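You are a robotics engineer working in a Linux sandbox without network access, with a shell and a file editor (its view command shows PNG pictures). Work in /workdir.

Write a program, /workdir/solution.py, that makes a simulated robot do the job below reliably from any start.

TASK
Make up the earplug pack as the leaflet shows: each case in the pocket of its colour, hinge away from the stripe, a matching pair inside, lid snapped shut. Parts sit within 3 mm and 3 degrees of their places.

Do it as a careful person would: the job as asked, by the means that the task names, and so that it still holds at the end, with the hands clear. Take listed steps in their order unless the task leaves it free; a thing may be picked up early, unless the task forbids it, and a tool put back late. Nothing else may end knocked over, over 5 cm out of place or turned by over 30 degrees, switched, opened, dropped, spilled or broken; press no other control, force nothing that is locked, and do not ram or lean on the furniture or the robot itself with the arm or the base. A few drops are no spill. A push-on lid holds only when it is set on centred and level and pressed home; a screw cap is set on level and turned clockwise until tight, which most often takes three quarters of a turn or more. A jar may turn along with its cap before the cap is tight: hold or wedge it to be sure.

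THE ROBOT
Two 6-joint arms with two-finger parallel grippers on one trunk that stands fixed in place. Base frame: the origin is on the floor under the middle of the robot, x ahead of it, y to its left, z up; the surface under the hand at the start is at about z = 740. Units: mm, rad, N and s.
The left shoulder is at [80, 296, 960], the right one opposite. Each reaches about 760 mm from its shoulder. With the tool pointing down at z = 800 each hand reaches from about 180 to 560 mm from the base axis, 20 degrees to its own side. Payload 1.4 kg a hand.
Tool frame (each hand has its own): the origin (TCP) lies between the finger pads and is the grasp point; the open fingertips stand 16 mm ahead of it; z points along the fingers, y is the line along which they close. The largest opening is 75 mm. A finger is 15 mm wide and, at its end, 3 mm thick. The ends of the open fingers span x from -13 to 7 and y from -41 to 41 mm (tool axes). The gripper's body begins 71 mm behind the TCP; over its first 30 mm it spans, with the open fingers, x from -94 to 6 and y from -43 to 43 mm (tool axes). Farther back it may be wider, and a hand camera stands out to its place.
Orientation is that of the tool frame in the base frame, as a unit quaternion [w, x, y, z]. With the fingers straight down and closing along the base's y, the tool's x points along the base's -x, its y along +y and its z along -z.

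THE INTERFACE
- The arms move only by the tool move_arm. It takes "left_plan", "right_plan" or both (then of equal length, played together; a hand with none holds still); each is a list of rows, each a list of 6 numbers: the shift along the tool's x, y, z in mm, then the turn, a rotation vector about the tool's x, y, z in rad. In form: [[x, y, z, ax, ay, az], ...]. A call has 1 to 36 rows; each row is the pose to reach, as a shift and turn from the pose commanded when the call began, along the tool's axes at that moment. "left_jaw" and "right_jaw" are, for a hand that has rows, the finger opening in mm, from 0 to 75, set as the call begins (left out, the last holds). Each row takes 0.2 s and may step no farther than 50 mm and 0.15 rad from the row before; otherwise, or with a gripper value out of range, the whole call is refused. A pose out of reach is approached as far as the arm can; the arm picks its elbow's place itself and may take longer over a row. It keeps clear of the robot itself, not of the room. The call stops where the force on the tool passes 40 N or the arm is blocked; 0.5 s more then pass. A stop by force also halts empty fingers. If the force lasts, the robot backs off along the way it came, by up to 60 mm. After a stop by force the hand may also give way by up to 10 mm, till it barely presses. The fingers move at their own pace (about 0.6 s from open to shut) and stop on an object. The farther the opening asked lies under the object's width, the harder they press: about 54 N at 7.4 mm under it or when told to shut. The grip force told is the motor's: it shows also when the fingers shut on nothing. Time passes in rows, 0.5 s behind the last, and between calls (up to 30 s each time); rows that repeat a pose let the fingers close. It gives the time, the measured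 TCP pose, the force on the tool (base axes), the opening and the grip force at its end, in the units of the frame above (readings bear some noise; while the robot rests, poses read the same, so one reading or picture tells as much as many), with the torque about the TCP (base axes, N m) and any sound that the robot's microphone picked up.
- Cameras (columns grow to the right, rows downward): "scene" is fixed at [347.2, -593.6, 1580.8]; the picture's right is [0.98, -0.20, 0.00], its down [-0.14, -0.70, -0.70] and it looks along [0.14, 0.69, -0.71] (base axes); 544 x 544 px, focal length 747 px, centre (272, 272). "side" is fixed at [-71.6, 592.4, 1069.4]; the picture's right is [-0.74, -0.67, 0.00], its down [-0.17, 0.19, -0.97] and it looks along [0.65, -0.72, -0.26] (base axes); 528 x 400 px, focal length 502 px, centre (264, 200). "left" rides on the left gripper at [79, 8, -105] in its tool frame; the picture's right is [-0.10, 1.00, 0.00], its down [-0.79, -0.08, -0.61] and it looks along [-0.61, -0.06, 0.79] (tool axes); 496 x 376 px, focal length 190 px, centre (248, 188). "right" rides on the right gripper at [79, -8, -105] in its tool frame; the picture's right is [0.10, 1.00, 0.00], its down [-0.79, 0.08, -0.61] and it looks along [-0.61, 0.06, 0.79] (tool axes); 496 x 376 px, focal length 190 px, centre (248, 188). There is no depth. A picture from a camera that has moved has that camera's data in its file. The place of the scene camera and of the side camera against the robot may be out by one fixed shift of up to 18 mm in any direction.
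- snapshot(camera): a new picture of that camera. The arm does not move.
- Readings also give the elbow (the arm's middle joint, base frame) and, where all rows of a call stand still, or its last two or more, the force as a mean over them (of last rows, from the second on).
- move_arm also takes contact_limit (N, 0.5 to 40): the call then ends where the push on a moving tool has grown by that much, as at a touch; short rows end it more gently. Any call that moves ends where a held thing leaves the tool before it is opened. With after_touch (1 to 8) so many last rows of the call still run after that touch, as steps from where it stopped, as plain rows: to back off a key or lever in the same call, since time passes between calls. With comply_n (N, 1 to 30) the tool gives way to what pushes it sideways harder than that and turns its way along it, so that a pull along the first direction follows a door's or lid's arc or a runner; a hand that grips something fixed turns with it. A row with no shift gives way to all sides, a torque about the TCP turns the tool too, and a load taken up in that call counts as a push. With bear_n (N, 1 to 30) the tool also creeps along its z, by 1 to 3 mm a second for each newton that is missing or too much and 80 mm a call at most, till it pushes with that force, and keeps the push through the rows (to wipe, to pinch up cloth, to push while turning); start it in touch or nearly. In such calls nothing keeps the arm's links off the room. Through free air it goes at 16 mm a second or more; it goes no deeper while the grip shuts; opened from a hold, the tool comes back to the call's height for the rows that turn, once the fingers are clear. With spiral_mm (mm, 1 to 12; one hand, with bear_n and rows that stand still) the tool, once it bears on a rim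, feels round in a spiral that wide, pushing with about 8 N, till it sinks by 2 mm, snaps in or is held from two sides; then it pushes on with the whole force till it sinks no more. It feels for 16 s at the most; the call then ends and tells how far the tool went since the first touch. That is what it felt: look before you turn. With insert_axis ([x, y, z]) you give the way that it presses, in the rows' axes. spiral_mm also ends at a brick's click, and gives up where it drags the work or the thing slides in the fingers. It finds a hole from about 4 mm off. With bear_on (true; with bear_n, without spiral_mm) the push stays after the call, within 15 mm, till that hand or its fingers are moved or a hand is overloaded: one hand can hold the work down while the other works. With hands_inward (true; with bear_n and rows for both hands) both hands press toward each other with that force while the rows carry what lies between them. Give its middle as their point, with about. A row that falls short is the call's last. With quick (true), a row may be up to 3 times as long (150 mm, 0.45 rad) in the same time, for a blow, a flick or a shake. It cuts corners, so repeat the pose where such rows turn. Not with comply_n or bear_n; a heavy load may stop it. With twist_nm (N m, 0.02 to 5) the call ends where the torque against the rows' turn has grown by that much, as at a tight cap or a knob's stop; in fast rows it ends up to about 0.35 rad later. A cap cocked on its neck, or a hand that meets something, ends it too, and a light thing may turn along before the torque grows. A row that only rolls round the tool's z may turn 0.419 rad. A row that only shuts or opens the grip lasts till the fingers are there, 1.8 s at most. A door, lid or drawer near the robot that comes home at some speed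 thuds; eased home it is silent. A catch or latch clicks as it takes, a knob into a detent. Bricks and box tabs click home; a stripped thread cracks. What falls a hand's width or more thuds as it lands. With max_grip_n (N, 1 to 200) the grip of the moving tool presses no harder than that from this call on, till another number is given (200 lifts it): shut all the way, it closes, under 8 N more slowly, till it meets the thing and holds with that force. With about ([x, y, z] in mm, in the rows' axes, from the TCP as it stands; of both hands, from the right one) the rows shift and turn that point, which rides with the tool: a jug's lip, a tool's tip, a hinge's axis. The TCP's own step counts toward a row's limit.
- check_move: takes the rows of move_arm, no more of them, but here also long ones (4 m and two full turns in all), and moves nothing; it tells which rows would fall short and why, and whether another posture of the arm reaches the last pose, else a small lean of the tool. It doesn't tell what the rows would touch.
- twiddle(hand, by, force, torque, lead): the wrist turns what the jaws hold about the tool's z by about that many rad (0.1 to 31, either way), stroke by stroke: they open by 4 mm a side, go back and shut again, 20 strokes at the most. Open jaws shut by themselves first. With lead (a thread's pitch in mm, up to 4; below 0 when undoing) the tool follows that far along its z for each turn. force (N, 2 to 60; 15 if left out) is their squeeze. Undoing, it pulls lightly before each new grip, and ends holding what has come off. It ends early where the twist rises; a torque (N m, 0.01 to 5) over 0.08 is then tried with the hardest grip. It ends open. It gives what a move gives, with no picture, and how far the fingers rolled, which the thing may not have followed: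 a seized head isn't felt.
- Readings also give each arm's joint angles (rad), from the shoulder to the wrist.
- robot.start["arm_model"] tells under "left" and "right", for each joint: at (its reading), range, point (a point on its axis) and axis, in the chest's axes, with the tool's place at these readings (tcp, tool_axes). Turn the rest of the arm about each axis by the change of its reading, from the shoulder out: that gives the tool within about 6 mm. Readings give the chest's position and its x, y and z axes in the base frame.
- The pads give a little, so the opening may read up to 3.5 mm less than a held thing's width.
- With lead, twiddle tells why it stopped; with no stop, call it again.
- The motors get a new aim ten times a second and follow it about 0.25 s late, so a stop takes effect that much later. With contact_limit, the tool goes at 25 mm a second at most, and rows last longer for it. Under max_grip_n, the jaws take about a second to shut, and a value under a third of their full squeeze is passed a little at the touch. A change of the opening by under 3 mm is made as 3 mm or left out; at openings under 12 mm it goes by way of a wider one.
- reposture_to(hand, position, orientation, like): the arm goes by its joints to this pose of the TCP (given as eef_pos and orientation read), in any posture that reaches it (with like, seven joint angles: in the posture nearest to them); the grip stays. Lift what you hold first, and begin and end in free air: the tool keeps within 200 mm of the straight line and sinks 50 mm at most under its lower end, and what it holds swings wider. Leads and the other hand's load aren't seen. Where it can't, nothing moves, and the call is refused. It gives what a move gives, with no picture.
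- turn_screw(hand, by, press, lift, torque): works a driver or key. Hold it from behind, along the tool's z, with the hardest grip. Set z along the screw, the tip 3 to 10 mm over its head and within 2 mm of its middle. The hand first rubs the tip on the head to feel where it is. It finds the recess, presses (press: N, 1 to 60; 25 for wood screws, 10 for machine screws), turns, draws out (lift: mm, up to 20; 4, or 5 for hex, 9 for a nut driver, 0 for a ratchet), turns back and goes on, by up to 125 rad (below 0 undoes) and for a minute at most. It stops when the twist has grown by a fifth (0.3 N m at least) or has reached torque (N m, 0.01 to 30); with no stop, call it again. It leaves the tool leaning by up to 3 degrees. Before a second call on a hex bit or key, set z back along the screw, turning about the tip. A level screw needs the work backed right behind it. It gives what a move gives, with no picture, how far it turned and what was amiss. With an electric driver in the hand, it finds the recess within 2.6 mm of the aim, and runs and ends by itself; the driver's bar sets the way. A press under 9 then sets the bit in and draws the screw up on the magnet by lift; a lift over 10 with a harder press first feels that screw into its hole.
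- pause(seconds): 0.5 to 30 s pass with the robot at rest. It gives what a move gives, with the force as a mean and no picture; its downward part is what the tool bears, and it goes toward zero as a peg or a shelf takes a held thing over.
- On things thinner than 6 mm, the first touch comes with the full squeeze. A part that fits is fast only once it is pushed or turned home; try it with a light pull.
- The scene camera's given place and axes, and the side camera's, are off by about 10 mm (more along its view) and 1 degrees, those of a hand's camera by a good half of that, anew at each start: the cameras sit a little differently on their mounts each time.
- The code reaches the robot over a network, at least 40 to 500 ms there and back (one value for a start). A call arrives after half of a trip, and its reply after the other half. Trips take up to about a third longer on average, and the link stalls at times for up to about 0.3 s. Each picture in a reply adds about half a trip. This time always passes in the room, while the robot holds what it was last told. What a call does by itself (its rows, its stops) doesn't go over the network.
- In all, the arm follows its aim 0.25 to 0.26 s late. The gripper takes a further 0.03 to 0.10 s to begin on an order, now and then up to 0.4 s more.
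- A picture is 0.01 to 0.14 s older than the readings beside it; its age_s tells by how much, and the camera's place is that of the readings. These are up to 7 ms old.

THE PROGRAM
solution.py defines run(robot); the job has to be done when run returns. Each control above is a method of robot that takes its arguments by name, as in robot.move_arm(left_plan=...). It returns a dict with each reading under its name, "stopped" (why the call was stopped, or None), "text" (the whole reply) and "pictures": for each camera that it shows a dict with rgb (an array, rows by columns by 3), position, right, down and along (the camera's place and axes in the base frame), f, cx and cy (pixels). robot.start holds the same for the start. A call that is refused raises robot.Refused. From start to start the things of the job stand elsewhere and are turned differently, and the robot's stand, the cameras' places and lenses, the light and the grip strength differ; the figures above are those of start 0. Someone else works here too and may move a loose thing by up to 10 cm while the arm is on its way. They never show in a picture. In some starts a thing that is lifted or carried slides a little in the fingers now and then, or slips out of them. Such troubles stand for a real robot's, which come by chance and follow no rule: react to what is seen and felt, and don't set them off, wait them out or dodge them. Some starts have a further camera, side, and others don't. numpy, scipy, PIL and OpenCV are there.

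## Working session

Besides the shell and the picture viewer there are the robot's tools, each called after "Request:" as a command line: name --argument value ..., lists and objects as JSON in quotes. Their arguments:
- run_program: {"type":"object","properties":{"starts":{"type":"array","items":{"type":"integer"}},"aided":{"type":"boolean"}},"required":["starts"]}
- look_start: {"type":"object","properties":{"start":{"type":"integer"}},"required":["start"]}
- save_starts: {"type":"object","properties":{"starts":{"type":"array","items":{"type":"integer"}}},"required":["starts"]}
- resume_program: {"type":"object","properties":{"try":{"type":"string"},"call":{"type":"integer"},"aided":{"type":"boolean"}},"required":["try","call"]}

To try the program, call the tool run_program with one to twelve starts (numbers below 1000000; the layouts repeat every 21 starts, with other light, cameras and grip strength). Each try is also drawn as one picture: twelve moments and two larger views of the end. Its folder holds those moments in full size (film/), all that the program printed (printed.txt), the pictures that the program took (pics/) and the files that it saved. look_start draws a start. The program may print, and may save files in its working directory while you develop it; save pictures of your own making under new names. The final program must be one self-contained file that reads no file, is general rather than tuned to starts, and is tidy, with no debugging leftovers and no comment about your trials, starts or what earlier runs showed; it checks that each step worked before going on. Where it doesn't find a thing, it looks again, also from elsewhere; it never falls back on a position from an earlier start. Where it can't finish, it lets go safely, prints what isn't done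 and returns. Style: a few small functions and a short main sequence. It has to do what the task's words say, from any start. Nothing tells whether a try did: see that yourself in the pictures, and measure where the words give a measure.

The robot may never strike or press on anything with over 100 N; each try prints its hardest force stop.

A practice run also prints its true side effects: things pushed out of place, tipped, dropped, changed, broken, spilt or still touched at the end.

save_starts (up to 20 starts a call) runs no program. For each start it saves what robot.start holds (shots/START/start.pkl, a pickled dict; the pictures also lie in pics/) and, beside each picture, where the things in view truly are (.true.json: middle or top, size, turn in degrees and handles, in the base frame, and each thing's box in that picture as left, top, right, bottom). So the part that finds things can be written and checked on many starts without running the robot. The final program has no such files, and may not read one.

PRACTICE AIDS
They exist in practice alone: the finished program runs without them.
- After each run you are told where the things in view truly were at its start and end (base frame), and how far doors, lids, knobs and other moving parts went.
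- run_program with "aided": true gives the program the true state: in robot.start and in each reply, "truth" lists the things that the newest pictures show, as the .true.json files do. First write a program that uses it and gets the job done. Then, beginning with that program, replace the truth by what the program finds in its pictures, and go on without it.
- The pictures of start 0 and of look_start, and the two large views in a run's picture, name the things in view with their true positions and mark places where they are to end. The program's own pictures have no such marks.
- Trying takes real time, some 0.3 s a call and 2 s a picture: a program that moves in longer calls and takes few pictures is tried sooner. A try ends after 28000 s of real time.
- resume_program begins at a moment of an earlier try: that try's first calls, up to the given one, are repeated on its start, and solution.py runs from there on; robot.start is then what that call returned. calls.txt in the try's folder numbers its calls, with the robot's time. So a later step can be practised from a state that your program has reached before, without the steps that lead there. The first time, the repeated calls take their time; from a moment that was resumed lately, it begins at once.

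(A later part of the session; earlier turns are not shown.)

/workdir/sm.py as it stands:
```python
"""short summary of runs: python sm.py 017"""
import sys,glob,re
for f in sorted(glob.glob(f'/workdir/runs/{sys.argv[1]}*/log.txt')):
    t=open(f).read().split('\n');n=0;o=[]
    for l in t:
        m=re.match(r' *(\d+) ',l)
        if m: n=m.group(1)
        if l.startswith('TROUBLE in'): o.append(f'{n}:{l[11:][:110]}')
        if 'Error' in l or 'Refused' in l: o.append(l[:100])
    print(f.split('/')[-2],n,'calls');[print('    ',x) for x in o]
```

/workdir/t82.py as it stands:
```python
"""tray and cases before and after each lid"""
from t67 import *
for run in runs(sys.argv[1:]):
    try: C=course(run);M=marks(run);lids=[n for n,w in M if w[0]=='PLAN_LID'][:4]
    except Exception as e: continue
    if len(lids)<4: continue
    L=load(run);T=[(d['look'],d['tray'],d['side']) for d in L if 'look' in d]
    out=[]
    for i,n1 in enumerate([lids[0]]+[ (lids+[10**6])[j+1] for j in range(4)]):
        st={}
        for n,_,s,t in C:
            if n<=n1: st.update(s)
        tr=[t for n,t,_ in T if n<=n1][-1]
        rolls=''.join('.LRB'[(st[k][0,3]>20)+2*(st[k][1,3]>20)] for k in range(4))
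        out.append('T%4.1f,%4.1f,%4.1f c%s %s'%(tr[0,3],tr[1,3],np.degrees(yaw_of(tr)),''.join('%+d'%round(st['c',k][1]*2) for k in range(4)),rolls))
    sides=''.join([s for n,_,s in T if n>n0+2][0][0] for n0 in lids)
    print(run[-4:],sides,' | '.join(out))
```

Request:
run_program --starts '[1144,1145,1146,1147,1148,1149,1150,1151,1152,1153]' --aided true

```text
start 1144: the program ran to its end; ended at 1026 s after 589 calls; force stops 0; side effects: none; picture: runs/058_start1144/film.png
truly, at the start (base frame, mm): tinted case middle [535.0, 145.0, 756.0], turned -90.0 degrees; silicone plug middle [438.0, -128.0, 766.0], turned -90.0 degrees; silicone plug middle [438.0, 136.0, 766.0], turned -90.0 degrees; tinted case middle [535.0, -255.0, 756.0], turned -90.0 degrees; silicone plug middle [438.0, 40.0, 766.0], turned -90.0 degrees; silicone plug middle [438.0, -224.0, 766.0], turned -90.0 degrees; tinted case middle [535.0, 215.0, 756.0], turned -90.0 degrees; silicone plug middle [438.0, 88.0, 766.0], turned -90.0 degrees; silicone plug middle [438.0, -80.0, 766.0], turned -90.0 degrees; tinted case middle [535.0, -185.0, 756.0], turned -90.0 degrees; silicone plug middle [438.0, -176.0, 766.0], turned -90.0 degrees; silicone plug middle [438.0, 184.0, 766.0], turned -90.0 degrees; earplug board middle [510.0, -20.0, 751.0], turned -90.0 degrees; red case lid middle [571.0, 145.0, 767.0], turned to 146.3 degrees (shut 0.0, open 170.0); pack tray middle [540.0, -20.0, 755.0], turned -90.0 degrees; green case lid middle [571.0, 215.0, 767.0], turned to 146.3 degrees (shut 0.0, open 170.0)
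truly, at the end (base frame, mm): tinted case middle [544.0, 63.0, 760.0], turned -89.0 degrees; silicone plug middle [543.0, 56.0, 763.0], turned -86.0 degrees; silicone plug middle [544.0, 68.0, 763.0], turned -88.0 degrees; tinted case middle [544.0, 7.0, 760.0], turned -90.0 degrees; silicone plug middle [543.0, 13.0, 763.0], turned -92.0 degrees; silicone plug middle [542.0, 1.0, 763.0], turned -89.0 degrees; tinted case middle [544.0, -48.0, 760.0], turned -90.0 degrees; silicone plug middle [544.0, -42.0, 763.0], turned -89.0 degrees; silicone plug middle [542.0, -57.0, 763.0], turned -90.0 degrees; tinted case middle [546.0, -101.0, 760.0], turned -90.0 degrees; silicone plug middle [545.0, -109.0, 763.0], turned -90.0 degrees; silicone plug middle [545.0, -97.0, 763.0], turned -90.0 degrees; blue case lid middle [545.0, -101.0, 770.0], turned to -0.0 degrees (shut 0.0, open 170.0); red case lid middle [544.0, 63.0, 770.0], turned to -0.0 degrees (shut 0.0, open 170.0); green case lid middle [544.0, -48.0, 770.0], turned to -0.0 degrees (shut 0.0, open 170.0); earplug board middle [510.0, -20.0, 751.0], turned -90.0 degrees
truly, parts that move: red case lid turns from 0 (shut) to 170 (open) degrees: 146.3 at the start, -0 to 147.3 on the way, -0 at the end; green case lid turns from 0 (shut) to 170 (open) degrees: 146.3 at the start, -0 to 147.5 on the way, -0 at the end; yellow case lid turns from 0 (shut) to 170 (open) degrees: 146.3 at the start, -0 to 147.8 on the way, -0 at the end; blue case lid turns from 0 (shut) to 170 (open) degrees: 146.3 at the start, -0 to 147.6 on the way, -0 at the end
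The red case is done.
The yellow case is done.
The green case is done.
The blue case is done.

start 1145: the program ran to its end; ended at 944 s after 504 calls; force stops 0; side effects: none; picture: runs/058_start1145/film.png
truly, at the start (base frame, mm): tinted case middle [535.0, 195.0, 756.0], turned -90.0 degrees; silicone plug middle [438.0, -78.0, 766.0], turned -90.0 degrees; silicone plug middle [438.0, 186.0, 766.0], turned -90.0 degrees; tinted case middle [535.0, -205.0, 756.0], turned -90.0 degrees; silicone plug middle [438.0, 90.0, 766.0], turned -90.0 degrees; silicone plug middle [438.0, -174.0, 766.0], turned -90.0 degrees; tinted case middle [535.0, 265.0, 756.0], turned -90.0 degrees; silicone plug middle [438.0, 138.0, 766.0], turned -90.0 degrees; silicone plug middle [438.0, -30.0, 766.0], turned -90.0 degrees; tinted case middle [535.0, -135.0, 756.0], turned -90.0 degrees; silicone plug middle [438.0, -126.0, 766.0], turned -90.0 degrees; silicone plug middle [438.0, 234.0, 766.0], turned -90.0 degrees; yellow pyjama top middle [479.0, -615.0, 769.0], its own corners (two of the hem, then the upper outer ends) [[417.0, -598.0, 742.0], [445.0, -686.0, 742.0], [476.0, -713.0, 741.0], [436.0, -533.0, 741.0]], the middle of its top edge [579.0, -637.0, 753.0], 21% lying open; green case lid middle [571.0, 265.0, 767.0], turned to 146.3 degrees (shut 0.0, open 170.0); yellow case lid middle [571.0, -205.0, 767.0], turned to 146.3 degrees (shut 0.0, open 170.0)
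truly, at the end (base frame, mm): tinted case middle [544.0, 112.0, 760.0], turned -90.0 degrees; silicone plug middle [543.0, 107.0, 763.0], turned -90.0 degrees; silicone plug middle [543.0, 118.0, 763.0], turned -90.0 degrees; tinted case middle [545.0, 58.0, 760.0], turned -90.0 degrees; silicone plug middle [545.0, 63.0, 763.0], turned -92.0 degrees; silicone plug middle [545.0, 52.0, 763.0], turned -91.0 degrees; tinted case middle [543.0, 4.0, 760.0], turned -90.0 degrees; silicone plug middle [543.0, 9.0, 763.0], turned -91.0 degrees; silicone plug middle [542.0, -2.0, 763.0], turned -91.0 degrees; tinted case middle [544.0, -51.0, 760.0], turned -90.0 degrees; silicone plug middle [542.0, -58.0, 763.0], turned -89.0 degrees; silicone plug middle [544.0, -46.0, 763.0], turned -90.0 degrees; red case lid middle [544.0, 112.0, 770.0], turned to -0.0 degrees (shut 0.0, open 170.0); yellow pyjama top middle [479.0, -615.0, 769.0], its own corners (two of the hem, then the upper outer ends) [[417.0, -598.0, 742.0], [445.0, -686.0, 742.0], [476.0, -713.0, 741.0], [436.0, -533.0, 741.0]], the middle of its top edge [579.0, -637.0, 753.0], 21% lying open; blue case lid middle [543.0, -51.0, 770.0], turned to -0.0 degrees (shut 0.0, open 170.0); yellow case lid middle [545.0, 58.0, 770.0], turned to -0.0 degrees (shut 0.0, open 170.0)
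truly, parts that move: green case lid turns from 0 (shut) to 170 (open) degrees: 146.3 at the start, -0 to 147.6 on the way, -0 at the end; yellow case lid turns from 0 (shut) to 170 (open) degrees: 146.3 at the start, -0 to 147.5 on the way, -0 at the end; blue case lid turns from 0 (shut) to 170 (open) degrees: 146.3 at the start, -0 to 147.7 on the way, -0 at the end; red case lid turns from 0 (shut) to 170 (open) degrees: 146.3 at the start, -0 to 147.4 on the way, -0 at the end
The red case is done.
The yellow case is done.
The green case is done.
The blue case is done.

start 1146: the program ran to its end; ended at 1024 s after 477 calls; force stops 0; side effects: none; picture: runs/058_start1146/film.png
truly, at the start (base frame, mm): tinted case middle [535.0, 195.0, 756.0], turned -90.0 degrees; silicone plug middle [438.0, -78.0, 766.0], turned -90.0 degrees; silicone plug middle [438.0, 186.0, 766.0], turned -90.0 degrees; tinted case middle [535.0, -205.0, 756.0], turned -90.0 degrees; silicone plug middle [438.0, 90.0, 766.0], turned -90.0 degrees; silicone plug middle [438.0, -174.0, 766.0], turned -90.0 degrees; tinted case middle [535.0, 265.0, 756.0], turned -90.0 degrees; silicone plug middle [438.0, 138.0, 766.0], turned -90.0 degrees; silicone plug middle [438.0, -30.0, 766.0], turned -90.0 degrees; tinted case middle [535.0, -135.0, 756.0], turned -90.0 degrees; silicone plug middle [438.0, -126.0, 766.0], turned -90.0 degrees; silicone plug middle [438.0, 234.0, 766.0], turned -90.0 degrees; blue case lid middle [571.0, -135.0, 767.0], turned to 146.3 degrees (shut 0.0, open 170.0); yellow case lid middle [571.0, -205.0, 767.0], turned to 146.3 degrees (shut 0.0, open 170.0); earplug board middle [510.0, 30.0, 751.0], turned -90.0 degrees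; pack tray middle [540.0, 30.0, 755.0], turned -90.0 degrees
truly, at the end (base frame, mm): tinted case middle [545.0, 113.0, 760.0], turned -90.0 degrees; silicone plug middle [544.0, 106.0, 763.0], turned -91.0 degrees; silicone plug middle [544.0, 119.0, 763.0], turned -91.0 degrees; tinted case middle [544.0, 58.0, 760.0], turned -90.0 degrees; silicone plug middle [545.0, 68.0, 763.0], turned -90.0 degrees; silicone plug middle [544.0, 51.0, 763.0], turned -90.0 degrees; tinted case middle [544.0, 3.0, 760.0], turned -90.0 degrees; silicone plug middle [544.0, 9.0, 763.0], turned -90.0 degrees; silicone plug middle [542.0, -7.0, 763.0], turned -90.0 degrees; tinted case middle [545.0, -51.0, 760.0], turned -90.0 degrees; silicone plug middle [543.0, -58.0, 763.0], turned -91.0 degrees; silicone plug middle [544.0, -46.0, 763.0], turned -92.0 degrees; red case lid middle [545.0, 113.0, 770.0], turned to -0.0 degrees (shut 0.0, open 170.0); yellow pyjama top middle [480.0, -616.0, 768.0], its own corners (two of the hem, then the upper outer ends) [[417.0, -598.0, 742.0], [446.0, -685.0, 742.0], [476.0, -712.0, 741.0], [436.0, -533.0, 741.0]], the middle of its top edge [580.0, -636.0, 742.0], 20% lying open; yellow case lid middle [544.0, 58.0, 770.0], turned to -0.0 degrees (shut 0.0, open 170.0); blue case lid middle [544.0, -51.0, 770.0], turned to -0.0 degrees (shut 0.0, open 170.0)
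truly, parts that move: blue case lid turns from 0 (shut) to 170 (open) degrees: 146.3 at the start, -0 to 147.6 on the way, -0 at the end; yellow case lid turns from 0 (shut) to 170 (open) degrees: 146.3 at the start, -0 to 147.6 on the way, -0 at the end; green case lid turns from 0 (shut) to 170 (open) degrees: 146.3 at the start, -0 to 147.5 on the way, -0 at the end; red case lid turns from 0 (shut) to 170 (open) degrees: 146.3 at the start, -0 to 147.4 on the way, -0 at the end
The red case is done.
The yellow case is done.
The green case is done.
The blue case is done.

start 1147: the program ran to its end; ended at 1234 s after 680 calls; force stops 0; side effects: none; picture: runs/058_start1147/film.png
truly, at the start (base frame, mm): tinted case middle [535.0, 195.0, 756.0], turned -90.0 degrees; silicone plug middle [438.0, -78.0, 766.0], turned -90.0 degrees; silicone plug middle [438.0, 186.0, 766.0], turned -90.0 degrees; tinted case middle [535.0, -205.0, 756.0], turned -90.0 degrees; silicone plug middle [438.0, 90.0, 766.0], turned -90.0 degrees; silicone plug middle [438.0, -174.0, 766.0], turned -90.0 degrees; tinted case middle [535.0, 265.0, 756.0], turned -90.0 degrees; silicone plug middle [438.0, 138.0, 766.0], turned -90.0 degrees; silicone plug middle [438.0, -30.0, 766.0], turned -90.0 degrees; tinted case middle [535.0, -135.0, 756.0], turned -90.0 degrees; silicone plug middle [438.0, -126.0, 766.0], turned -90.0 degrees; silicone plug middle [438.0, 234.0, 766.0], turned -90.0 degrees; yellow pyjama top middle [480.0, -616.0, 768.0], its own corners (two of the hem, then the upper outer ends) [[417.0, -598.0, 742.0], [446.0, -685.0, 742.0], [476.0, -712.0, 741.0], [436.0, -534.0, 741.0]], the middle of its top edge [580.0, -637.0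, 742.0], 20% lying open; earplug board middle [510.0, 30.0, 751.0], turned -90.0 degrees; pack tray middle [540.0, 30.0, 755.0], turned -90.0 degrees; red case lid middle [571.0, 195.0, 767.0], turned to 146.3 degrees (shut 0.0, open 170.0)
truly, at the end (base frame, mm): tinted case middle [545.0, 112.0, 760.0], turned -90.0 degrees; silicone plug middle [545.0, 105.0, 763.0], turned -85.0 degrees; silicone plug middle [544.0, 119.0, 763.0], turned -85.0 degrees; tinted case middle [545.0, 58.0, 760.0], turned -90.0 degrees; silicone plug middle [544.0, 64.0, 763.0], turned -86.0 degrees; silicone plug middle [544.0, 50.0, 763.0], turned -85.0 degrees; tinted case middle [543.0, 3.0, 760.0], turned -90.0 degrees; silicone plug middle [544.0, 8.0, 763.0], turned -92.0 degrees; silicone plug middle [542.0, -3.0, 763.0], turned -92.0 degrees; tinted case middle [545.0, -52.0, 760.0], turned -90.0 degrees; silicone plug middle [546.0, -59.0, 763.0], turned -88.0 degrees; silicone plug middle [544.0, -42.0, 763.0], turned -90.0 degrees; red case lid middle [545.0, 112.0, 770.0], turned to -0.0 degrees (shut 0.0, open 170.0); yellow pyjama top middle [480.0, -616.0, 768.0], its own corners (two of the hem, then the upper outer ends) [[417.0, -598.0, 742.0], [446.0, -685.0, 742.0], [476.0, -712.0, 741.0], [436.0, -534.0, 741.0]], the middle of its top edge [580.0, -637.0, 742.0], 20% lying open; yellow case lid middle [545.0, 58.0, 770.0], turned to -0.0 degrees (shut 0.0, open 170.0); earplug board middle [510.0, 30.0, 751.0], turned -90.0 degrees
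truly, parts that move: red case lid turns from 0 (shut) to 170 (open) degrees: 146.3 at the start, -0 to 147.5 on the way, -0 at the end; yellow case lid turns from 0 (shut) to 170 (open) degrees: 146.3 at the start, -0 to 148.2 on the way, -0 at the end; blue case lid turns from 0 (shut) to 170 (open) degrees: 146.3 at the start, -0 to 147.9 on the way, -0 at the end; green case lid turns from 0 (shut) to 170 (open) degrees: 146.3 at the start, -0 to 148.3 on the way, -0 at the end
The red case is done.
The yellow case is done.
The green case is done.
The blue case is done.

start 1148: the program ran to its end; ended at 876 s after 498 calls; force stops 0; side effects: none; picture: runs/058_start1148/film.png
truly, at the start (base frame, mm): tinted case middle [535.0, 195.0, 756.0], turned -90.0 degrees; silicone plug middle [438.0, -78.0, 766.0], turned -90.0 degrees; silicone plug middle [438.0, 186.0, 766.0], turned -90.0 degrees; tinted case middle [535.0, -205.0, 756.0], turned -90.0 degrees; silicone plug middle [438.0, 90.0, 766.0], turned -90.0 degrees; silicone plug middle [438.0, -174.0, 766.0], turned -90.0 degrees; tinted case middle [535.0, 265.0, 756.0], turned -90.0 degrees; silicone plug middle [438.0, 138.0, 766.0], turned -90.0 degrees; silicone plug middle [438.0, -30.0, 766.0], turned -90.0 degrees; tinted case middle [535.0, -135.0, 756.0], turned -90.0 degrees; silicone plug middle [438.0, -126.0, 766.0], turned -90.0 degrees; silicone plug middle [438.0, 234.0, 766.0], turned -90.0 degrees; blue case lid middle [571.0, -135.0, 767.0], turned to 146.3 degrees (shut 0.0, open 170.0); earplug board middle [510.0, 30.0, 751.0], turned -90.0 degrees; yellow case lid middle [571.0, -205.0, 767.0], turned to 146.3 degrees (shut 0.0, open 170.0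); pack tray middle [540.0, 30.0, 755.0], turned -90.0 degrees
truly, at the end (base frame, mm): tinted case middle [545.0, 112.0, 760.0], turned -90.0 degrees; silicone plug middle [545.0, 106.0, 763.0], turned -91.0 degrees; silicone plug middle [544.0, 118.0, 763.0], turned -91.0 degrees; tinted case middle [544.0, 57.0, 760.0], turned -90.0 degrees; silicone plug middle [543.0, 64.0, 763.0], turned -91.0 degrees; silicone plug middle [544.0, 52.0, 763.0], turned -91.0 degrees; tinted case middle [545.0, 2.0, 760.0], turned -90.0 degrees; silicone plug middle [546.0, 12.0, 763.0], turned -90.0 degrees; silicone plug middle [546.0, -5.0, 763.0], turned -88.0 degrees; tinted case middle [544.0, -52.0, 760.0], turned -90.0 degrees; silicone plug middle [544.0, -59.0, 763.0], turned -92.0 degrees; silicone plug middle [543.0, -48.0, 763.0], turned -91.0 degrees; red case lid middle [544.0, 112.0, 770.0], turned to -0.0 degrees (shut 0.0, open 170.0); yellow pyjama top middle [480.0, -616.0, 768.0], its own corners (two of the hem, then the upper outer ends) [[417.0, -598.0, 742.0], [446.0, -685.0, 742.0], [476.0, -712.0, 741.0], [436.0, -533.0, 741.0]], the middle of its top edge [580.0, -636.0, 742.0], 20% lying open; yellow case lid middle [543.0, 57.0, 770.0], turned to -0.0 degrees (shut 0.0, open 170.0); blue case lid middle [543.0, -52.0, 770.0], turned to -0.0 degrees (shut 0.0, open 170.0)
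truly, parts that move: blue case lid turns from 0 (shut) to 170 (open) degrees: 146.3 at the start, -0 to 147.5 on the way, -0 at the end; yellow case lid turns from 0 (shut) to 170 (open) degrees: 146.3 at the start, -0 to 147.3 on the way, -0 at the end; red case lid turns from 0 (shut) to 170 (open) degrees: 146.3 at the start, -0 to 147.3 on the way, -0 at the end; green case lid turns from 0 (shut) to 170 (open) degrees: 146.3 at the start, -0 to 147.5 on the way, -0 at the end
The red case is done.
The yellow case is done.
The green case is done.
The blue case is done.

start 1149: the program ran to its end; ended at 845 s after 564 calls; force stops 0; side effects: none; picture: runs/058_start1149/film.png
truly, at the start (base frame, mm): tinted case middle [535.0, 245.0, 756.0], turned -90.0 degrees; silicone plug middle [438.0, -28.0, 766.0], turned -90.0 degrees; silicone plug middle [438.0, 236.0, 766.0], turned -90.0 degrees; tinted case middle [535.0, -155.0, 756.0], turned -90.0 degrees; silicone plug middle [438.0, 140.0, 766.0], turned -90.0 degrees; silicone plug middle [438.0, -124.0, 766.0], turned -90.0 degrees; tinted case middle [535.0, 315.0, 756.0], turned -90.0 degrees; silicone plug middle [438.0, 188.0, 766.0], turned -90.0 degrees; silicone plug middle [438.0, 20.0, 766.0], turned -90.0 degrees; tinted case middle [535.0, -85.0, 756.0], turned -90.0 degrees; silicone plug middle [438.0, -76.0, 766.0], turned -90.0 degrees; silicone plug middle [438.0, 284.0, 766.0], turned -90.0 degrees; yellow pyjama top middle [480.0, -566.0, 768.0], its own corners (two of the hem, then the upper outer ends) [[417.0, -548.0, 742.0], [446.0, -635.0, 742.0], [476.0, -662.0, 741.0], [436.0, -484.0, 741.0]], the middle of its top edge [580.0, -587.0,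 742.0], 20% lying open; earplug board middle [510.0, 80.0, 751.0], turned -90.0 degrees; pack tray middle [540.0, 80.0, 755.0], turned -90.0 degrees; red case lid middle [571.0, 245.0, 767.0], turned to 146.3 degrees (shut 0.0, open 170.0)
truly, at the end (base frame, mm): tinted case middle [545.0, 162.0, 760.0], turned -90.0 degrees; silicone plug middle [545.0, 156.0, 763.0], turned -91.0 degrees; silicone plug middle [544.0, 168.0, 763.0], turned -91.0 degrees; tinted case middle [543.0, 108.0, 760.0], turned -90.0 degrees; silicone plug middle [544.0, 113.0, 763.0], turned -93.0 degrees; silicone plug middle [543.0, 101.0, 763.0], turned -94.0 degrees; tinted case middle [544.0, 53.0, 760.0], turned -90.0 degrees; silicone plug middle [544.0, 58.0, 763.0], turned -90.0 degrees; silicone plug middle [543.0, 47.0, 763.0], turned -90.0 degrees; tinted case middle [543.0, -2.0, 760.0], turned -90.0 degrees; silicone plug middle [543.0, -9.0, 763.0], turned -91.0 degrees; silicone plug middle [543.0, 3.0, 763.0], turned -92.0 degrees; red case lid middle [545.0, 162.0, 770.0], turned to -0.0 degrees (shut 0.0, open 170.0); yellow pyjama top middle [480.0, -566.0, 768.0], its own corners (two of the hem, then the upper outer ends) [[417.0, -548.0, 742.0], [446.0, -635.0, 742.0], [476.0, -662.0, 741.0], [436.0, -484.0, 741.0]], the middle of its top edge [580.0, -587.0, 742.0], 20% lying open; yellow case lid middle [543.0, 108.0, 770.0], turned to -0.0 degrees (shut 0.0, open 170.0); earplug board middle [510.0, 80.0, 751.0], turned -90.0 degrees
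truly, parts that move: red case lid turns from 0 (shut) to 170 (open) degrees: 146.3 at the start, -0 to 147.3 on the way, -0 at the end; yellow case lid turns from 0 (shut) to 170 (open) degrees: 146.3 at the start, -0 to 147.3 on the way, -0 at the end; green case lid turns from 0 (shut) to 170 (open) degrees: 146.3 at the start, -0 to 147.3 on the way, -0 at the end; blue case lid turns from 0 (shut) to 170 (open) degrees: 146.3 at the start, -0 to 147.4 on the way, -0 at the end
The red case is done.
The yellow case is done.
The green case is done.
The blue case is done.

start 1150: the program ran to its end; ended at 1047 s after 560 calls; force stops 0; side effects: none; picture: runs/058_start1150/film.png
truly, at the start (base frame, mm): tinted case middle [535.0, 195.0, 756.0], turned -90.0 degrees; silicone plug middle [438.0, -78.0, 766.0], turned -90.0 degrees; silicone plug middle [438.0, 186.0, 766.0], turned -90.0 degrees; tinted case middle [535.0, -205.0, 756.0], turned -90.0 degrees; silicone plug middle [438.0, 90.0, 766.0], turned -90.0 degrees; silicone plug middle [438.0, -174.0, 766.0], turned -90.0 degrees; tinted case middle [535.0, 265.0, 756.0], turned -90.0 degrees; silicone plug middle [438.0, 138.0, 766.0], turned -90.0 degrees; silicone plug middle [438.0, -30.0, 766.0], turned -90.0 degrees; tinted case middle [535.0, -135.0, 756.0], turned -90.0 degrees; silicone plug middle [438.0, -126.0, 766.0], turned -90.0 degrees; silicone plug middle [438.0, 234.0, 766.0], turned -90.0 degrees; earplug board middle [510.0, 30.0, 751.0], turned -90.0 degrees; red case lid middle [571.0, 195.0, 767.0], turned to 146.3 degrees (shut 0.0, open 170.0); pack tray middle [540.0, 30.0, 755.0], turned -90.0 degrees; yellow pyjama top middle [480.0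, -616.0, 768.0], its own corners (two of the hem, then the upper outer ends) [[417.0, -598.0, 742.0], [446.0, -685.0, 742.0], [476.0, -712.0, 741.0], [436.0, -534.0, 741.0]], the middle of its top edge [580.0, -637.0, 742.0], 20% lying open
truly, at the end (base frame, mm): tinted case middle [544.0, 113.0, 760.0], turned -90.0 degrees; silicone plug middle [544.0, 103.0, 763.0], turned -90.0 degrees; silicone plug middle [544.0, 119.0, 763.0], turned -91.0 degrees; tinted case middle [545.0, 58.0, 760.0], turned -90.0 degrees; silicone plug middle [546.0, 67.0, 763.0], turned -92.0 degrees; silicone plug middle [545.0, 51.0, 763.0], turned -91.0 degrees; tinted case middle [543.0, 4.0, 760.0], turned -90.0 degrees; silicone plug middle [543.0, 10.0, 763.0], turned -90.0 degrees; silicone plug middle [542.0, -6.0, 763.0], turned -91.0 degrees; tinted case middle [545.0, -51.0, 760.0], turned -90.0 degrees; silicone plug middle [543.0, -57.0, 763.0], turned -91.0 degrees; silicone plug middle [546.0, -46.0, 763.0], turned -91.0 degrees; yellow pyjama top middle [480.0, -616.0, 768.0], its own corners (two of the hem, then the upper outer ends) [[417.0, -598.0, 742.0], [446.0, -685.0, 742.0], [476.0, -712.0, 741.0], [436.0, -534.0, 741.0]], the middle of its top edge [580.0, -637.0, 742.0], 20% lying open; red case lid middle [544.0, 113.0, 770.0], turned to -0.0 degrees (shut 0.0, open 170.0); folded pyjama top middle [673.0, -431.0, 782.0], turned 76.0 degrees; folded pyjama top middle [666.0, -428.0, 761.0], turned 75.0 degrees
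truly, parts that move: red case lid turns from 0 (shut) to 170 (open) degrees: 146.3 at the start, -0 to 147.4 on the way, -0 at the end; yellow case lid turns from 0 (shut) to 170 (open) degrees: 146.3 at the start, -0 to 147.4 on the way, -0 at the end; blue case lid turns from 0 (shut) to 170 (open) degrees: 146.3 at the start, -0 to 147.5 on the way, -0 at the end; green case lid turns from 0 (shut) to 170 (open) degrees: 146.3 at the start, -0 to 147.4 on the way, -0 at the end
The red case is done.
The yellow case is done.
The green case is done.
The blue case is done.

start 1151: the program ran to its end; ended at 841 s after 550 calls; force stops 0; side effects: none; picture: runs/058_start1151/film.png
truly, at the start (base frame, mm): tinted case middle [535.0, 195.0, 756.0], turned -90.0 degrees; silicone plug middle [438.0, -78.0, 766.0], turned -90.0 degrees; silicone plug middle [438.0, 186.0, 766.0], turned -90.0 degrees; tinted case middle [535.0, -205.0, 756.0], turned -90.0 degrees; silicone plug middle [438.0, 90.0, 766.0], turned -90.0 degrees; silicone plug middle [438.0, -174.0, 766.0], turned -90.0 degrees; tinted case middle [535.0, 265.0, 756.0], turned -90.0 degrees; silicone plug middle [438.0, 138.0, 766.0], turned -90.0 degrees; silicone plug middle [438.0, -30.0, 766.0], turned -90.0 degrees; tinted case middle [535.0, -135.0, 756.0], turned -90.0 degrees; silicone plug middle [438.0, -126.0, 766.0], turned -90.0 degrees; silicone plug middle [438.0, 234.0, 766.0], turned -90.0 degrees; earplug board middle [510.0, 30.0, 751.0], turned -90.0 degrees; blue case lid middle [571.0, -135.0, 767.0], turned to 146.3 degrees (shut 0.0, open 170.0); pack tray middle [540.0, 30.0, 755.0], turned -90.0 degrees; yellow case lid middle [571.0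, -205.0, 767.0], turned to 146.3 degrees (shut 0.0, open 170.0)
truly, at the end (base frame, mm): tinted case middle [544.0, 113.0, 760.0], turned -90.0 degrees; silicone plug middle [542.0, 106.0, 763.0], turned -90.0 degrees; silicone plug middle [542.0, 118.0, 763.0], turned -91.0 degrees; tinted case middle [544.0, 58.0, 760.0], turned -90.0 degrees; silicone plug middle [544.0, 64.0, 763.0], turned -91.0 degrees; silicone plug middle [543.0, 52.0, 763.0], turned -92.0 degrees; tinted case middle [543.0, 3.0, 760.0], turned -90.0 degrees; silicone plug middle [544.0, 8.0, 763.0], turned -93.0 degrees; silicone plug middle [542.0, -4.0, 763.0], turned -91.0 degrees; tinted case middle [544.0, -51.0, 760.0], turned -90.0 degrees; silicone plug middle [545.0, -58.0, 763.0], turned -87.0 degrees; silicone plug middle [544.0, -45.0, 763.0], turned -87.0 degrees; red case lid middle [544.0, 113.0, 770.0], turned to -0.0 degrees (shut 0.0, open 170.0); yellow pyjama top middle [480.0, -616.0, 768.0], its own corners (two of the hem, then the upper outer ends) [[417.0, -598.0, 742.0], [446.0, -686.0, 742.0], [476.0, -713.0, 741.0], [437.0, -532.0, 741.0]], the middle of its top edge [581.0, -636.0, 742.0], 21% lying open; folded pyjama top middle [648.0, -451.0, 782.0], turned 72.0 degrees; folded pyjama top middle [641.0, -450.0, 761.0], turned 70.0 degrees
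truly, parts that move: blue case lid turns from 0 (shut) to 170 (open) degrees: 146.3 at the start, -0 to 147.4 on the way, -0 at the end; yellow case lid turns from 0 (shut) to 170 (open) degrees: 146.3 at the start, -0 to 147.2 on the way, -0 at the end; red case lid turns from 0 (shut) to 170 (open) degrees: 146.3 at the start, -0 to 147.1 on the way, -0 at the end; green case lid turns from 0 (shut) to 170 (open) degrees: 146.3 at the start, -0 to 147.4 on the way, -0 at the end
The red case is done.
The yellow case is done.
The green case is done.
The blue case is done.

start 1152: the program ran to its end; ended at 750 s after 490 calls; force stops 0; side effects: none; picture: runs/058_start1152/film.png
truly, at the start (base frame, mm): tinted case middle [535.0, 245.0, 756.0], turned -90.0 degrees; silicone plug middle [438.0, -28.0, 766.0], turned -90.0 degrees; silicone plug middle [438.0, 236.0, 766.0], turned -90.0 degrees; tinted case middle [535.0, -155.0, 756.0], turned -90.0 degrees; silicone plug middle [438.0, 140.0, 766.0], turned -90.0 degrees; silicone plug middle [438.0, -124.0, 766.0], turned -90.0 degrees; tinted case middle [535.0, 315.0, 756.0], turned -90.0 degrees; silicone plug middle [438.0, 188.0, 766.0], turned -90.0 degrees; silicone plug middle [438.0, 20.0, 766.0], turned -90.0 degrees; tinted case middle [535.0, -85.0, 756.0], turned -90.0 degrees; silicone plug middle [438.0, -76.0, 766.0], turned -90.0 degrees; silicone plug middle [438.0, 284.0, 766.0], turned -90.0 degrees; red case lid middle [571.0, 245.0, 767.0], turned to 146.3 degrees (shut 0.0, open 170.0); green case lid middle [571.0, 315.0, 767.0], turned to 146.3 degrees (shut 0.0, open 170.0); earplug board middle [510.0, 80.0, 751.0], turned -90.0 degrees; pack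 tray middle [540.0, 80.0, 755.0], turned -90.0 degrees
truly, at the end (base frame, mm): tinted case middle [545.0, 163.0, 760.0], turned -90.0 degrees; silicone plug middle [544.0, 156.0, 763.0], turned -90.0 degrees; silicone plug middle [546.0, 167.0, 763.0], turned -90.0 degrees; tinted case middle [544.0, 107.0, 760.0], turned -90.0 degrees; silicone plug middle [543.0, 112.0, 763.0], turned -91.0 degrees; silicone plug middle [544.0, 100.0, 763.0], turned -92.0 degrees; tinted case middle [544.0, 52.0, 760.0], turned -90.0 degrees; silicone plug middle [544.0, 58.0, 763.0], turned -96.0 degrees; silicone plug middle [544.0, 44.0, 763.0], turned -87.0 degrees; tinted case middle [543.0, -3.0, 760.0], turned -90.0 degrees; silicone plug middle [542.0, -10.0, 763.0], turned -87.0 degrees; silicone plug middle [544.0, 7.0, 763.0], turned -90.0 degrees; red case lid middle [545.0, 163.0, 770.0], turned to -0.0 degrees (shut 0.0, open 170.0); yellow pyjama top middle [479.0, -566.0, 769.0], its own corners (two of the hem, then the upper outer ends) [[417.0, -548.0, 742.0], [446.0, -636.0, 742.0], [476.0, -663.0, 741.0], [436.0, -482.0, 741.0]], the middle of its top edge [580.0, -588.0, 754.0], 20% lying open; yellow case lid middle [544.0, 107.0, 770.0], turned to -0.0 degrees (shut 0.0, open 170.0); earplug board middle [510.0, 80.0, 751.0], turned -90.0 degrees
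truly, parts that move: red case lid turns from 0 (shut) to 170 (open) degrees: 146.3 at the start, -0 to 147.2 on the way, -0 at the end; green case lid turns from 0 (shut) to 170 (open) degrees: 146.3 at the start, -0 to 147.4 on the way, -0 at the end; yellow case lid turns from 0 (shut) to 170 (open) degrees: 146.3 at the start, -0 to 147.4 on the way, -0 at the end; blue case lid turns from 0 (shut) to 170 (open) degrees: 146.3 at the start, -0 to 147.9 on the way, -0 at the end
The red case is done.
The yellow case is done.
The green case is done.
The blue case is done.

start 1153: the program ran to its end; ended at 999 s after 520 calls; force stops 0; side effects: none; picture: runs/058_start1153/film.png
truly, at the start (base frame, mm): tinted case middle [535.0, 195.0, 756.0], turned -90.0 degrees; silicone plug middle [438.0, -78.0, 766.0], turned -90.0 degrees; silicone plug middle [438.0, 186.0, 766.0], turned -90.0 degrees; tinted case middle [535.0, -205.0, 756.0], turned -90.0 degrees; silicone plug middle [438.0, 90.0, 766.0], turned -90.0 degrees; silicone plug middle [438.0, -174.0, 766.0], turned -90.0 degrees; tinted case middle [535.0, 265.0, 756.0], turned -90.0 degrees; silicone plug middle [438.0, 138.0, 766.0], turned -90.0 degrees; silicone plug middle [438.0, -30.0, 766.0], turned -90.0 degrees; tinted case middle [535.0, -135.0, 756.0], turned -90.0 degrees; silicone plug middle [438.0, -126.0, 766.0], turned -90.0 degrees; silicone plug middle [438.0, 234.0, 766.0], turned -90.0 degrees; yellow pyjama top middle [480.0, -616.0, 768.0], its own corners (two of the hem, then the upper outer ends) [[417.0, -598.0, 742.0], [446.0, -685.0, 742.0], [476.0, -712.0, 741.0], [436.0, -534.0, 741.0]], the middle of its top edge [580.0, -637.0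, 742.0], 20% lying open; earplug board middle [510.0, 30.0, 751.0], turned -90.0 degrees; red case lid middle [571.0, 195.0, 767.0], turned to 146.3 degrees (shut 0.0, open 170.0); pack tray middle [540.0, 30.0, 755.0], turned -90.0 degrees
truly, at the end (base frame, mm): tinted case middle [545.0, 112.0, 760.0], turned -90.0 degrees; silicone plug middle [544.0, 105.0, 763.0], turned -90.0 degrees; silicone plug middle [544.0, 117.0, 763.0], turned -90.0 degrees; tinted case middle [545.0, 57.0, 760.0], turned -90.0 degrees; silicone plug middle [544.0, 62.0, 763.0], turned -90.0 degrees; silicone plug middle [544.0, 50.0, 763.0], turned -90.0 degrees; tinted case middle [544.0, 2.0, 760.0], turned -90.0 degrees; silicone plug middle [544.0, 8.0, 763.0], turned -91.0 degrees; silicone plug middle [544.0, -4.0, 763.0], turned -90.0 degrees; tinted case middle [544.0, -52.0, 760.0], turned -89.0 degrees; silicone plug middle [544.0, -58.0, 763.0], turned -89.0 degrees; silicone plug middle [544.0, -47.0, 763.0], turned -89.0 degrees; red case lid middle [545.0, 112.0, 770.0], turned to -0.0 degrees (shut 0.0, open 170.0); blue case lid middle [544.0, -52.0, 770.0], turned to -0.0 degrees (shut 0.0, open 170.0); yellow pyjama top middle [480.0, -616.0, 768.0], its own corners (two of the hem, then the upper outer ends) [[417.0, -598.0, 742.0], [446.0, -685.0, 742.0], [476.0, -712.0, 741.0], [436.0, -534.0, 741.0]], the middle of its top edge [580.0, -637.0, 742.0], 20% lying open; yellow case lid middle [545.0, 57.0, 770.0], turned to -0.0 degrees (shut 0.0, open 170.0)
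truly, parts that move: red case lid turns from 0 (shut) to 170 (open) degrees: 146.3 at the start, -0 to 147.5 on the way, -0 at the end; yellow case lid turns from 0 (shut) to 170 (open) degrees: 146.3 at the start, -0 to 147.4 on the way, -0 at the end; blue case lid turns from 0 (shut) to 170 (open) degrees: 146.3 at the start, -0 to 147.5 on the way, -0 at the end; green case lid turns from 0 (shut) to 170 (open) degrees: 146.3 at the start, -0 to 147.7 on the way, -0 at the end
The red case is done.
The yellow case is done.
The green case is done.
The blue case is done.
```

```bash
cd /workdir && python3 sm.py 058 | cut -c1-150; python3 t67.py 058; python3 t82.py 058
```

```text
058_start1144 589 calls
058_start1145 504 calls
058_start1146 477 calls
058_start1147 680 calls
     42:pick the yellow case isn't where it was
     429:put the green pair doesn't go down into its place
058_start1148 498 calls
058_start1149 564 calls
058_start1150 560 calls
058_start1151 550 calls
058_start1152 490 calls
058_start1153 520 calls
1144 0 z16.4 r-0.1 (-2  6.5 -1) (-3 -5.5  0) | (-2  6.5  2) (-3 -6.5  3) | (-1  5.5  2) (-2 -6.5  4) c [-2.   0.5] [-1.   0.5] BAD
1144 1 z16.8 r-1.2 (-3  4.5 -1 r45) (-4 -6.5 -1) | = | (-2  5.5 -2 r45) (-3 -6.5  1) c [-2.  -0.5] [-1.  -0.5] 
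1144 2 z16.6 r-0.4 (-2  5.5 -1) (-3 -6.5 -1) | = | (-1  5.5  1) (-3 -9.5  0 r45) c [-2.  -0.5] [-1.  -0.5] BAD
1144 3 z15.6 r-0.4 (-2  5.5 -1) (-2 -6.5 -1) | = | ( 0  5.5  0) ( 0 -6.5  0) c [-1.   0.5] [1.  1.5] 
1145 0 z16.3 r 0.2 (-2  6.5 -1) (-3 -4.5 -2) | = | (-2  5.5  0) (-2 -5.5  0) c [-2.   0.5] [-1.  -0.5] 
1145 1 z15.7 r-0.2 (-2  6.5 -2) (-1 -4.5 -1) | = | ( 0  5.5 -2) ( 0 -5.5 -1) c [-2.   1.5] [0.  0.5] 
1145 2 z16.5 r 0.1 (-2  6.5 -2) (-3 -4.5 -2) | = | (-2  6.5 -1) (-3 -4.5 -1) c [-2.   1.5] [-2.   1.5] 
1145 3 z17.0 r-0.1 (-1  6.5 -1 r45) (-3 -6.5 -1) | = | (-1  6.5  0 r45) (-3 -5.5  1) c [-2.   1.5] [-1.   1.5] 
1146 0 z15.8 r 0.1 (-2  6.5 -2) (-2 -5.5 -2) | = | (-1  6.5 -1) (-1 -6.5 -1) c [-1.   0.5] [0.  0.5] 
1146 1 z16.7 r 0.6 (-1  6.5 -2) (-2 -4.5 -1) | = | ( 0 10.5  0 r45) (-1 -6.5  0) c [-1.   1.5] [-1.   0.5] BAD
1146 2 z16.0 r 0.3 (-1  6.5 -2) (-2 -4.5 -2) | = | (-1  6.5  0) (-3 -9.5  0 r45) c [-1.   0.5] [-1.   0.5] BAD
1146 3 z16.4 r-0.3 (-2  6.5 -1) (-4 -5.5 -1) | = | (-1  6.5 -2) (-2 -5.5 -1) c [-2.   1.5] [0.  1.5] 
1147 0 z16.9 r 0.2 (-2  6.5 -1) (-2 -6.5 -1) | (-2  6.5  2) (-2 -7.5  4) | (-1  6.5  5) ( 0 -7.5  5) c [-1.  -0.5] [ 0.  -0.5] BAD
1147 1 z15.3 r 0.3 (-2  6.5 -1) (-2 -5.5 -1) | (-2  6.5  2) (-3 -6.5  5) | (-1  6.5  4) (-1 -7.5  5) c [-2.   0.5] [0.  0.5] BAD
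1147 2 z16.2 r-0.1 (-1  5.5 -2) (-3 -6.5 -2 r45) | = | (-1  5.5 -2) (-3 -5.5 -2 r45) c [-2.  -0.5] [-2.   0.5] 
1147 3 z16.9 r 0.0 (-3  5.5 -1) (-1 -6.5 -1) | = | (-1 10.5  0 r45) ( 1 -6.5  2) c [-2.   0.5] [0.  0.5] BAD
1148 0 z15.6 r 0.1 (-2  6.5 -1) (-2 -5.5 -1) | = | (-1  5.5 -1) ( 0 -6.5 -1) c [-2.   0.5] [ 0.  -0.5] 
1148 1 z16.9 r 0.2 (-2  6.5 -1) (-1 -5.5 -1) | = | (-2  6.5 -1) (-1 -5.5 -1) c [-2.   0.5] [-1.  -0.5] 
1148 2 z15.2 r 0.4 (-1  6.5 -1) (-1 -5.5 -1) | = | ( 1  9.5  0 r45) ( 1 -7.5  2) c [-2.   0.5] [ 0.  -0.5] BAD
1148 3 z15.8 r-0.3 (-2  5.5 -1) (-1 -6.5 -1) | = | (-2  4.5 -1) (-1 -6.5 -2) c [-1.   1.5] [-1.   0.5] 
1149 0 z15.3 r 0.3 (-2  5.5 -1) (-2 -5.5 -1) | = | (-1  5.5 -1) ( 0 -6.5 -1) c [-2.   0.5] [ 0.  -0.5] 
1149 1 z16.9 r 0.2 (-1  5.5 -2) (-2 -6.5 -2) | = | (-1  5.5 -3) (-2 -6.5 -4) c [-2.  -0.5] [-2.   0.5] BAD
1149 2 z15.3 r 0.2 (-2  5.5 -2) (-2 -6.5 -2) | = | (-1  5.5  0) (-2 -5.5  0) c [-2.   0.5] [-1.   0.5] 
1149 3 z15.7 r 0.3 (-2  5.5 -2) (-2 -5.5 -2 r45) | = | (-2  5.5 -2) (-2 -6.5 -1 r45) c [-2.   0.5] [-2.   0.5] 
1150 0 z16.3 r-0.1 (-1  6.5 -2) (-1 -5.5 -2) | = | (-1  6.5 -1) (-1 -9.5  0 r45) c [-1.   0.5] [-1.   0.5] BAD
1150 1 z15.8 r 0.3 (-1  5.5 -1) (-1 -5.5 -2) | = | ( 1  9.5 -2 r45) ( 0 -6.5 -1) c [-1.   1.5] [0.  0.5] 
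1150 2 z15.6 r 0.0 (-2  7.5 -2) (-3 -4.5 -2) | = | (-2  7.5  0) (-3 -8.5 -1 r45) c [-2.   0.5] [-2.   1.5] BAD
1150 3 z17.2 r 0.0 (-1  5.5 -2) (-3 -5.5 -2) | = | ( 1  6.5 -1) (-2 -4.5 -1) c [-2.   0.5] [0.  1.5] 
1151 0 z16.7 r 0.1 (-2  5.5 -1) (-3 -5.5 -1) | = | (-3  5.5 -1) (-3 -6.5  0) c [-1.   1.5] [-1.   0.5] 
1151 1 z15.3 r 0.2 (-1  7.5 -1) (-3 -4.5 -1) | = | (-1  6.5 -1) (-2 -5.5 -2) c [-2.   1.5] [-1.   0.5] 
1151 2 z16.0 r 0.1 (-1  5.5 -3) (-3 -6.5 -2) | = | (-1  5.5 -3) (-3 -6.5 -1) c [-2.   0.5] [-2.   0.5] 
1151 3 z17.3 r 0.1 (-1  6.5  0) (-1 -5.5 -1) | = | (-1  7.5  3) ( 0 -5.5  3) c [-2.   0.5] [-1.   1.5] 
1152 0 z16.8 r 0.1 (-1  5.5 -1) (-2 -5.5 -1) | (-1  5.5 -1) (-2 -6.5  0) | ( 1  4.5  0) (-1 -6.5  0) c [-2.   0.5] [0.  0.5] 
1152 1 z16.2 r-0.1 (-2  5.5 -1) (-1 -6.5 -2) | (-2  4.5 -1) (-1 -6.5 -2) | (-2  4.5 -1) (-1 -7.5 -2) c [-2.   0.5] [-1.  -0.5] 
1152 2 z16.4 r-0.0 (-1  5.5 -6) (-2 -6.5  0) | (-1  6.5 -7) (-2 -6.5  1) | (-1  5.5 -6) (-1 -8.5  3) c [-2.   0.5] [-1.  -0.5] BAD
1152 3 z16.7 r-0.2 (-1  4.5 -1) (-2 -6.5 -1) | = | (-1  9.5  0 r45) (-3 -7.5  3) c [-2.  -0.5] [-2.  -0.5] BAD
1153 0 z15.7 r 0.2 (-2  5.5 -1) (-3 -5.5 -2) | = | (-1  4.5  0) (-1 -7.5  0) c [-1.   0.5] [ 0.  -0.5] 
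1153 1 z15.4 r 0.7 (-2  5.5 -1) (-2 -5.5 -1) | = | (-1  4.5  0) (-1 -7.5  0) c [-1.   1.5] [ 0.  -0.5] 
1153 2 z15.6 r 0.5 ( 0  5.5 -1) (-1 -5.5 -2) | = | (-1  5.5 -1) (-1 -6.5  0) c [-1.  -0.5] [-1.  -0.5] 
1153 3 z17.1 r-0.0 (-2  4.5 -1) (-2 -6.5 -2) | = | (-1  5.5  1) (-1 -5.5  1) c [-2.  -0.5] [-1.   0.5] 
release x -1.9±0.8 y [ 5.92 -5.7 ] [0.7  0.71] yaw -1.4±0.8 rolled 4 case [-1.7   0.55  0.1 ] [0.46 0.67 0.37]
before lids x -1.9±0.8 y [ 5.92 -5.8 ] [0.74 0.78] yaw -1.1±1.5 rolled 4 case [-1.68  0.55  0.1 ] [0.47 0.67 0.37]
end x -1.2±1.1 y [ 6.3  -6.65] [1.55 1.22] yaw -0.2±1.9 rolled 13 case [-0.78  0.33  0.05] [0.76 0.7  0.22]
1144 llrr T-0.1,-0.6,-0.0 c+1-1-1+1 .L.. | T-0.5,-0.2,-0.1 c+1-1-1+1 .L.. | T-0.6,-0.3,-0.0 c+1-1-1+1 .L.. | T-0.7,-0.2, 0.0 c+1-1-1+1 .LRL | T-0.5,-0.2, 0.1 c+1-1-1+3 .LR.
1145 lllr T-0.3, 0.7,-0.0 c+1+3+3+3 ...L | T-0.7, 0.8,-0.0 c-1+3+3+3 ...L | T-0.7, 0.7,-0.0 c+1+1+3+3 ...L | T-0.6, 0.7,-0.0 c-1+1+3+3 ...L | T-0.7, 0.8,-0.0 c-1+1+3+3 ...L
1146 lllr T-0.1, 0.5,-0.0 c+1+3+1+3 .... | T-0.6, 0.6,-0.0 c+1+3+1+3 .... | T-0.6, 0.6,-0.0 c+1+1+1+3 .L.. | T-0.5, 0.7,-0.0 c+1+1+1+3 .LR. | T-0.6, 0.8, 0.0 c+1+1+1+3 .LR.
1147 lllr T-0.1, 0.0, 0.0 c-1+1-1+1 ..R. | T-0.2, 0.2,-0.2 c-1+1-1+1 ..R. | T-0.7, 0.2,-0.1 c-1+1-1+1 ..R. | T-0.2, 0.1, 0.0 c-1+1-1+1 ..R. | T-0.5, 0.2, 0.1 c-1+1+1+1 ..RL
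1148 lllr T-0.1, 0.4, 0.0 c+1+1+1+3 .... | T-0.6, 0.5, 0.0 c-1+1+1+3 .... | T-0.6, 0.5,-0.0 c-1-1+1+3 .... | T-0.4, 0.4, 0.0 c-1-1-1+3 ..L. | T-0.7, 0.5,-0.0 c-1-1-1+1 ..L.
1149 lllr T-0.2,-0.0, 0.0 c+1-1+1+1 ...R | T-0.6, 0.1,-0.1 c-1-1+1+1 ...R | T-0.6, 0.1,-0.0 c-1+1+1+1 ...R | T-0.7, 0.1,-0.0 c-1+1+1+1 ...R | T-0.8, 0.0, 0.0 c-1+1+1+1 ...R
1150 lllr T-0.1, 0.8,-0.0 c+1+3+1+1 .... | T-0.6, 0.8, 0.0 c+1+3+1+1 R... | T-0.6, 0.8,-0.0 c+1+1+1+3 RL.. | T-0.6, 0.8,-0.0 c+1+1+3+3 RLR. | T-0.6, 0.8, 0.0 c+1+1+3+3 RLR.
1151 lllr T-0.2, 0.7,-0.0 c+3+3+1+1 .... | T-0.6, 0.8,-0.0 c+1+3+1+1 .... | T-0.6, 0.7,-0.0 c+1+1+1+1 .... | T-0.5, 0.6,-0.0 c+1+1+1+1 .... | T-0.7, 0.7,-0.0 c+1+1+1+3 ....
1152 lllr T-0.5, 0.0, 0.0 c+1+1+1-1 .... | T-0.6,-0.1, 0.0 c+1+1+1-1 .... | T-0.6,-0.0,-0.0 c+1-1+1-1 .... | T-0.6,-0.0, 0.0 c+1-1-1-1 .... | T-0.6,-0.1, 0.0 c+1-1-1-1 ...L
1153 lllr T-0.0, 0.4,-0.0 c+1+3-1-1 .... | T-0.7, 0.5,-0.0 c-1+3-1-1 .... | T-0.6, 0.4,-0.0 c-1-1-1-1 .... | T-0.6, 0.4,-0.0 c-1-1-1-1 .... | T-0.6, 0.4,-0.0 c-1-1-1+1 ....
```

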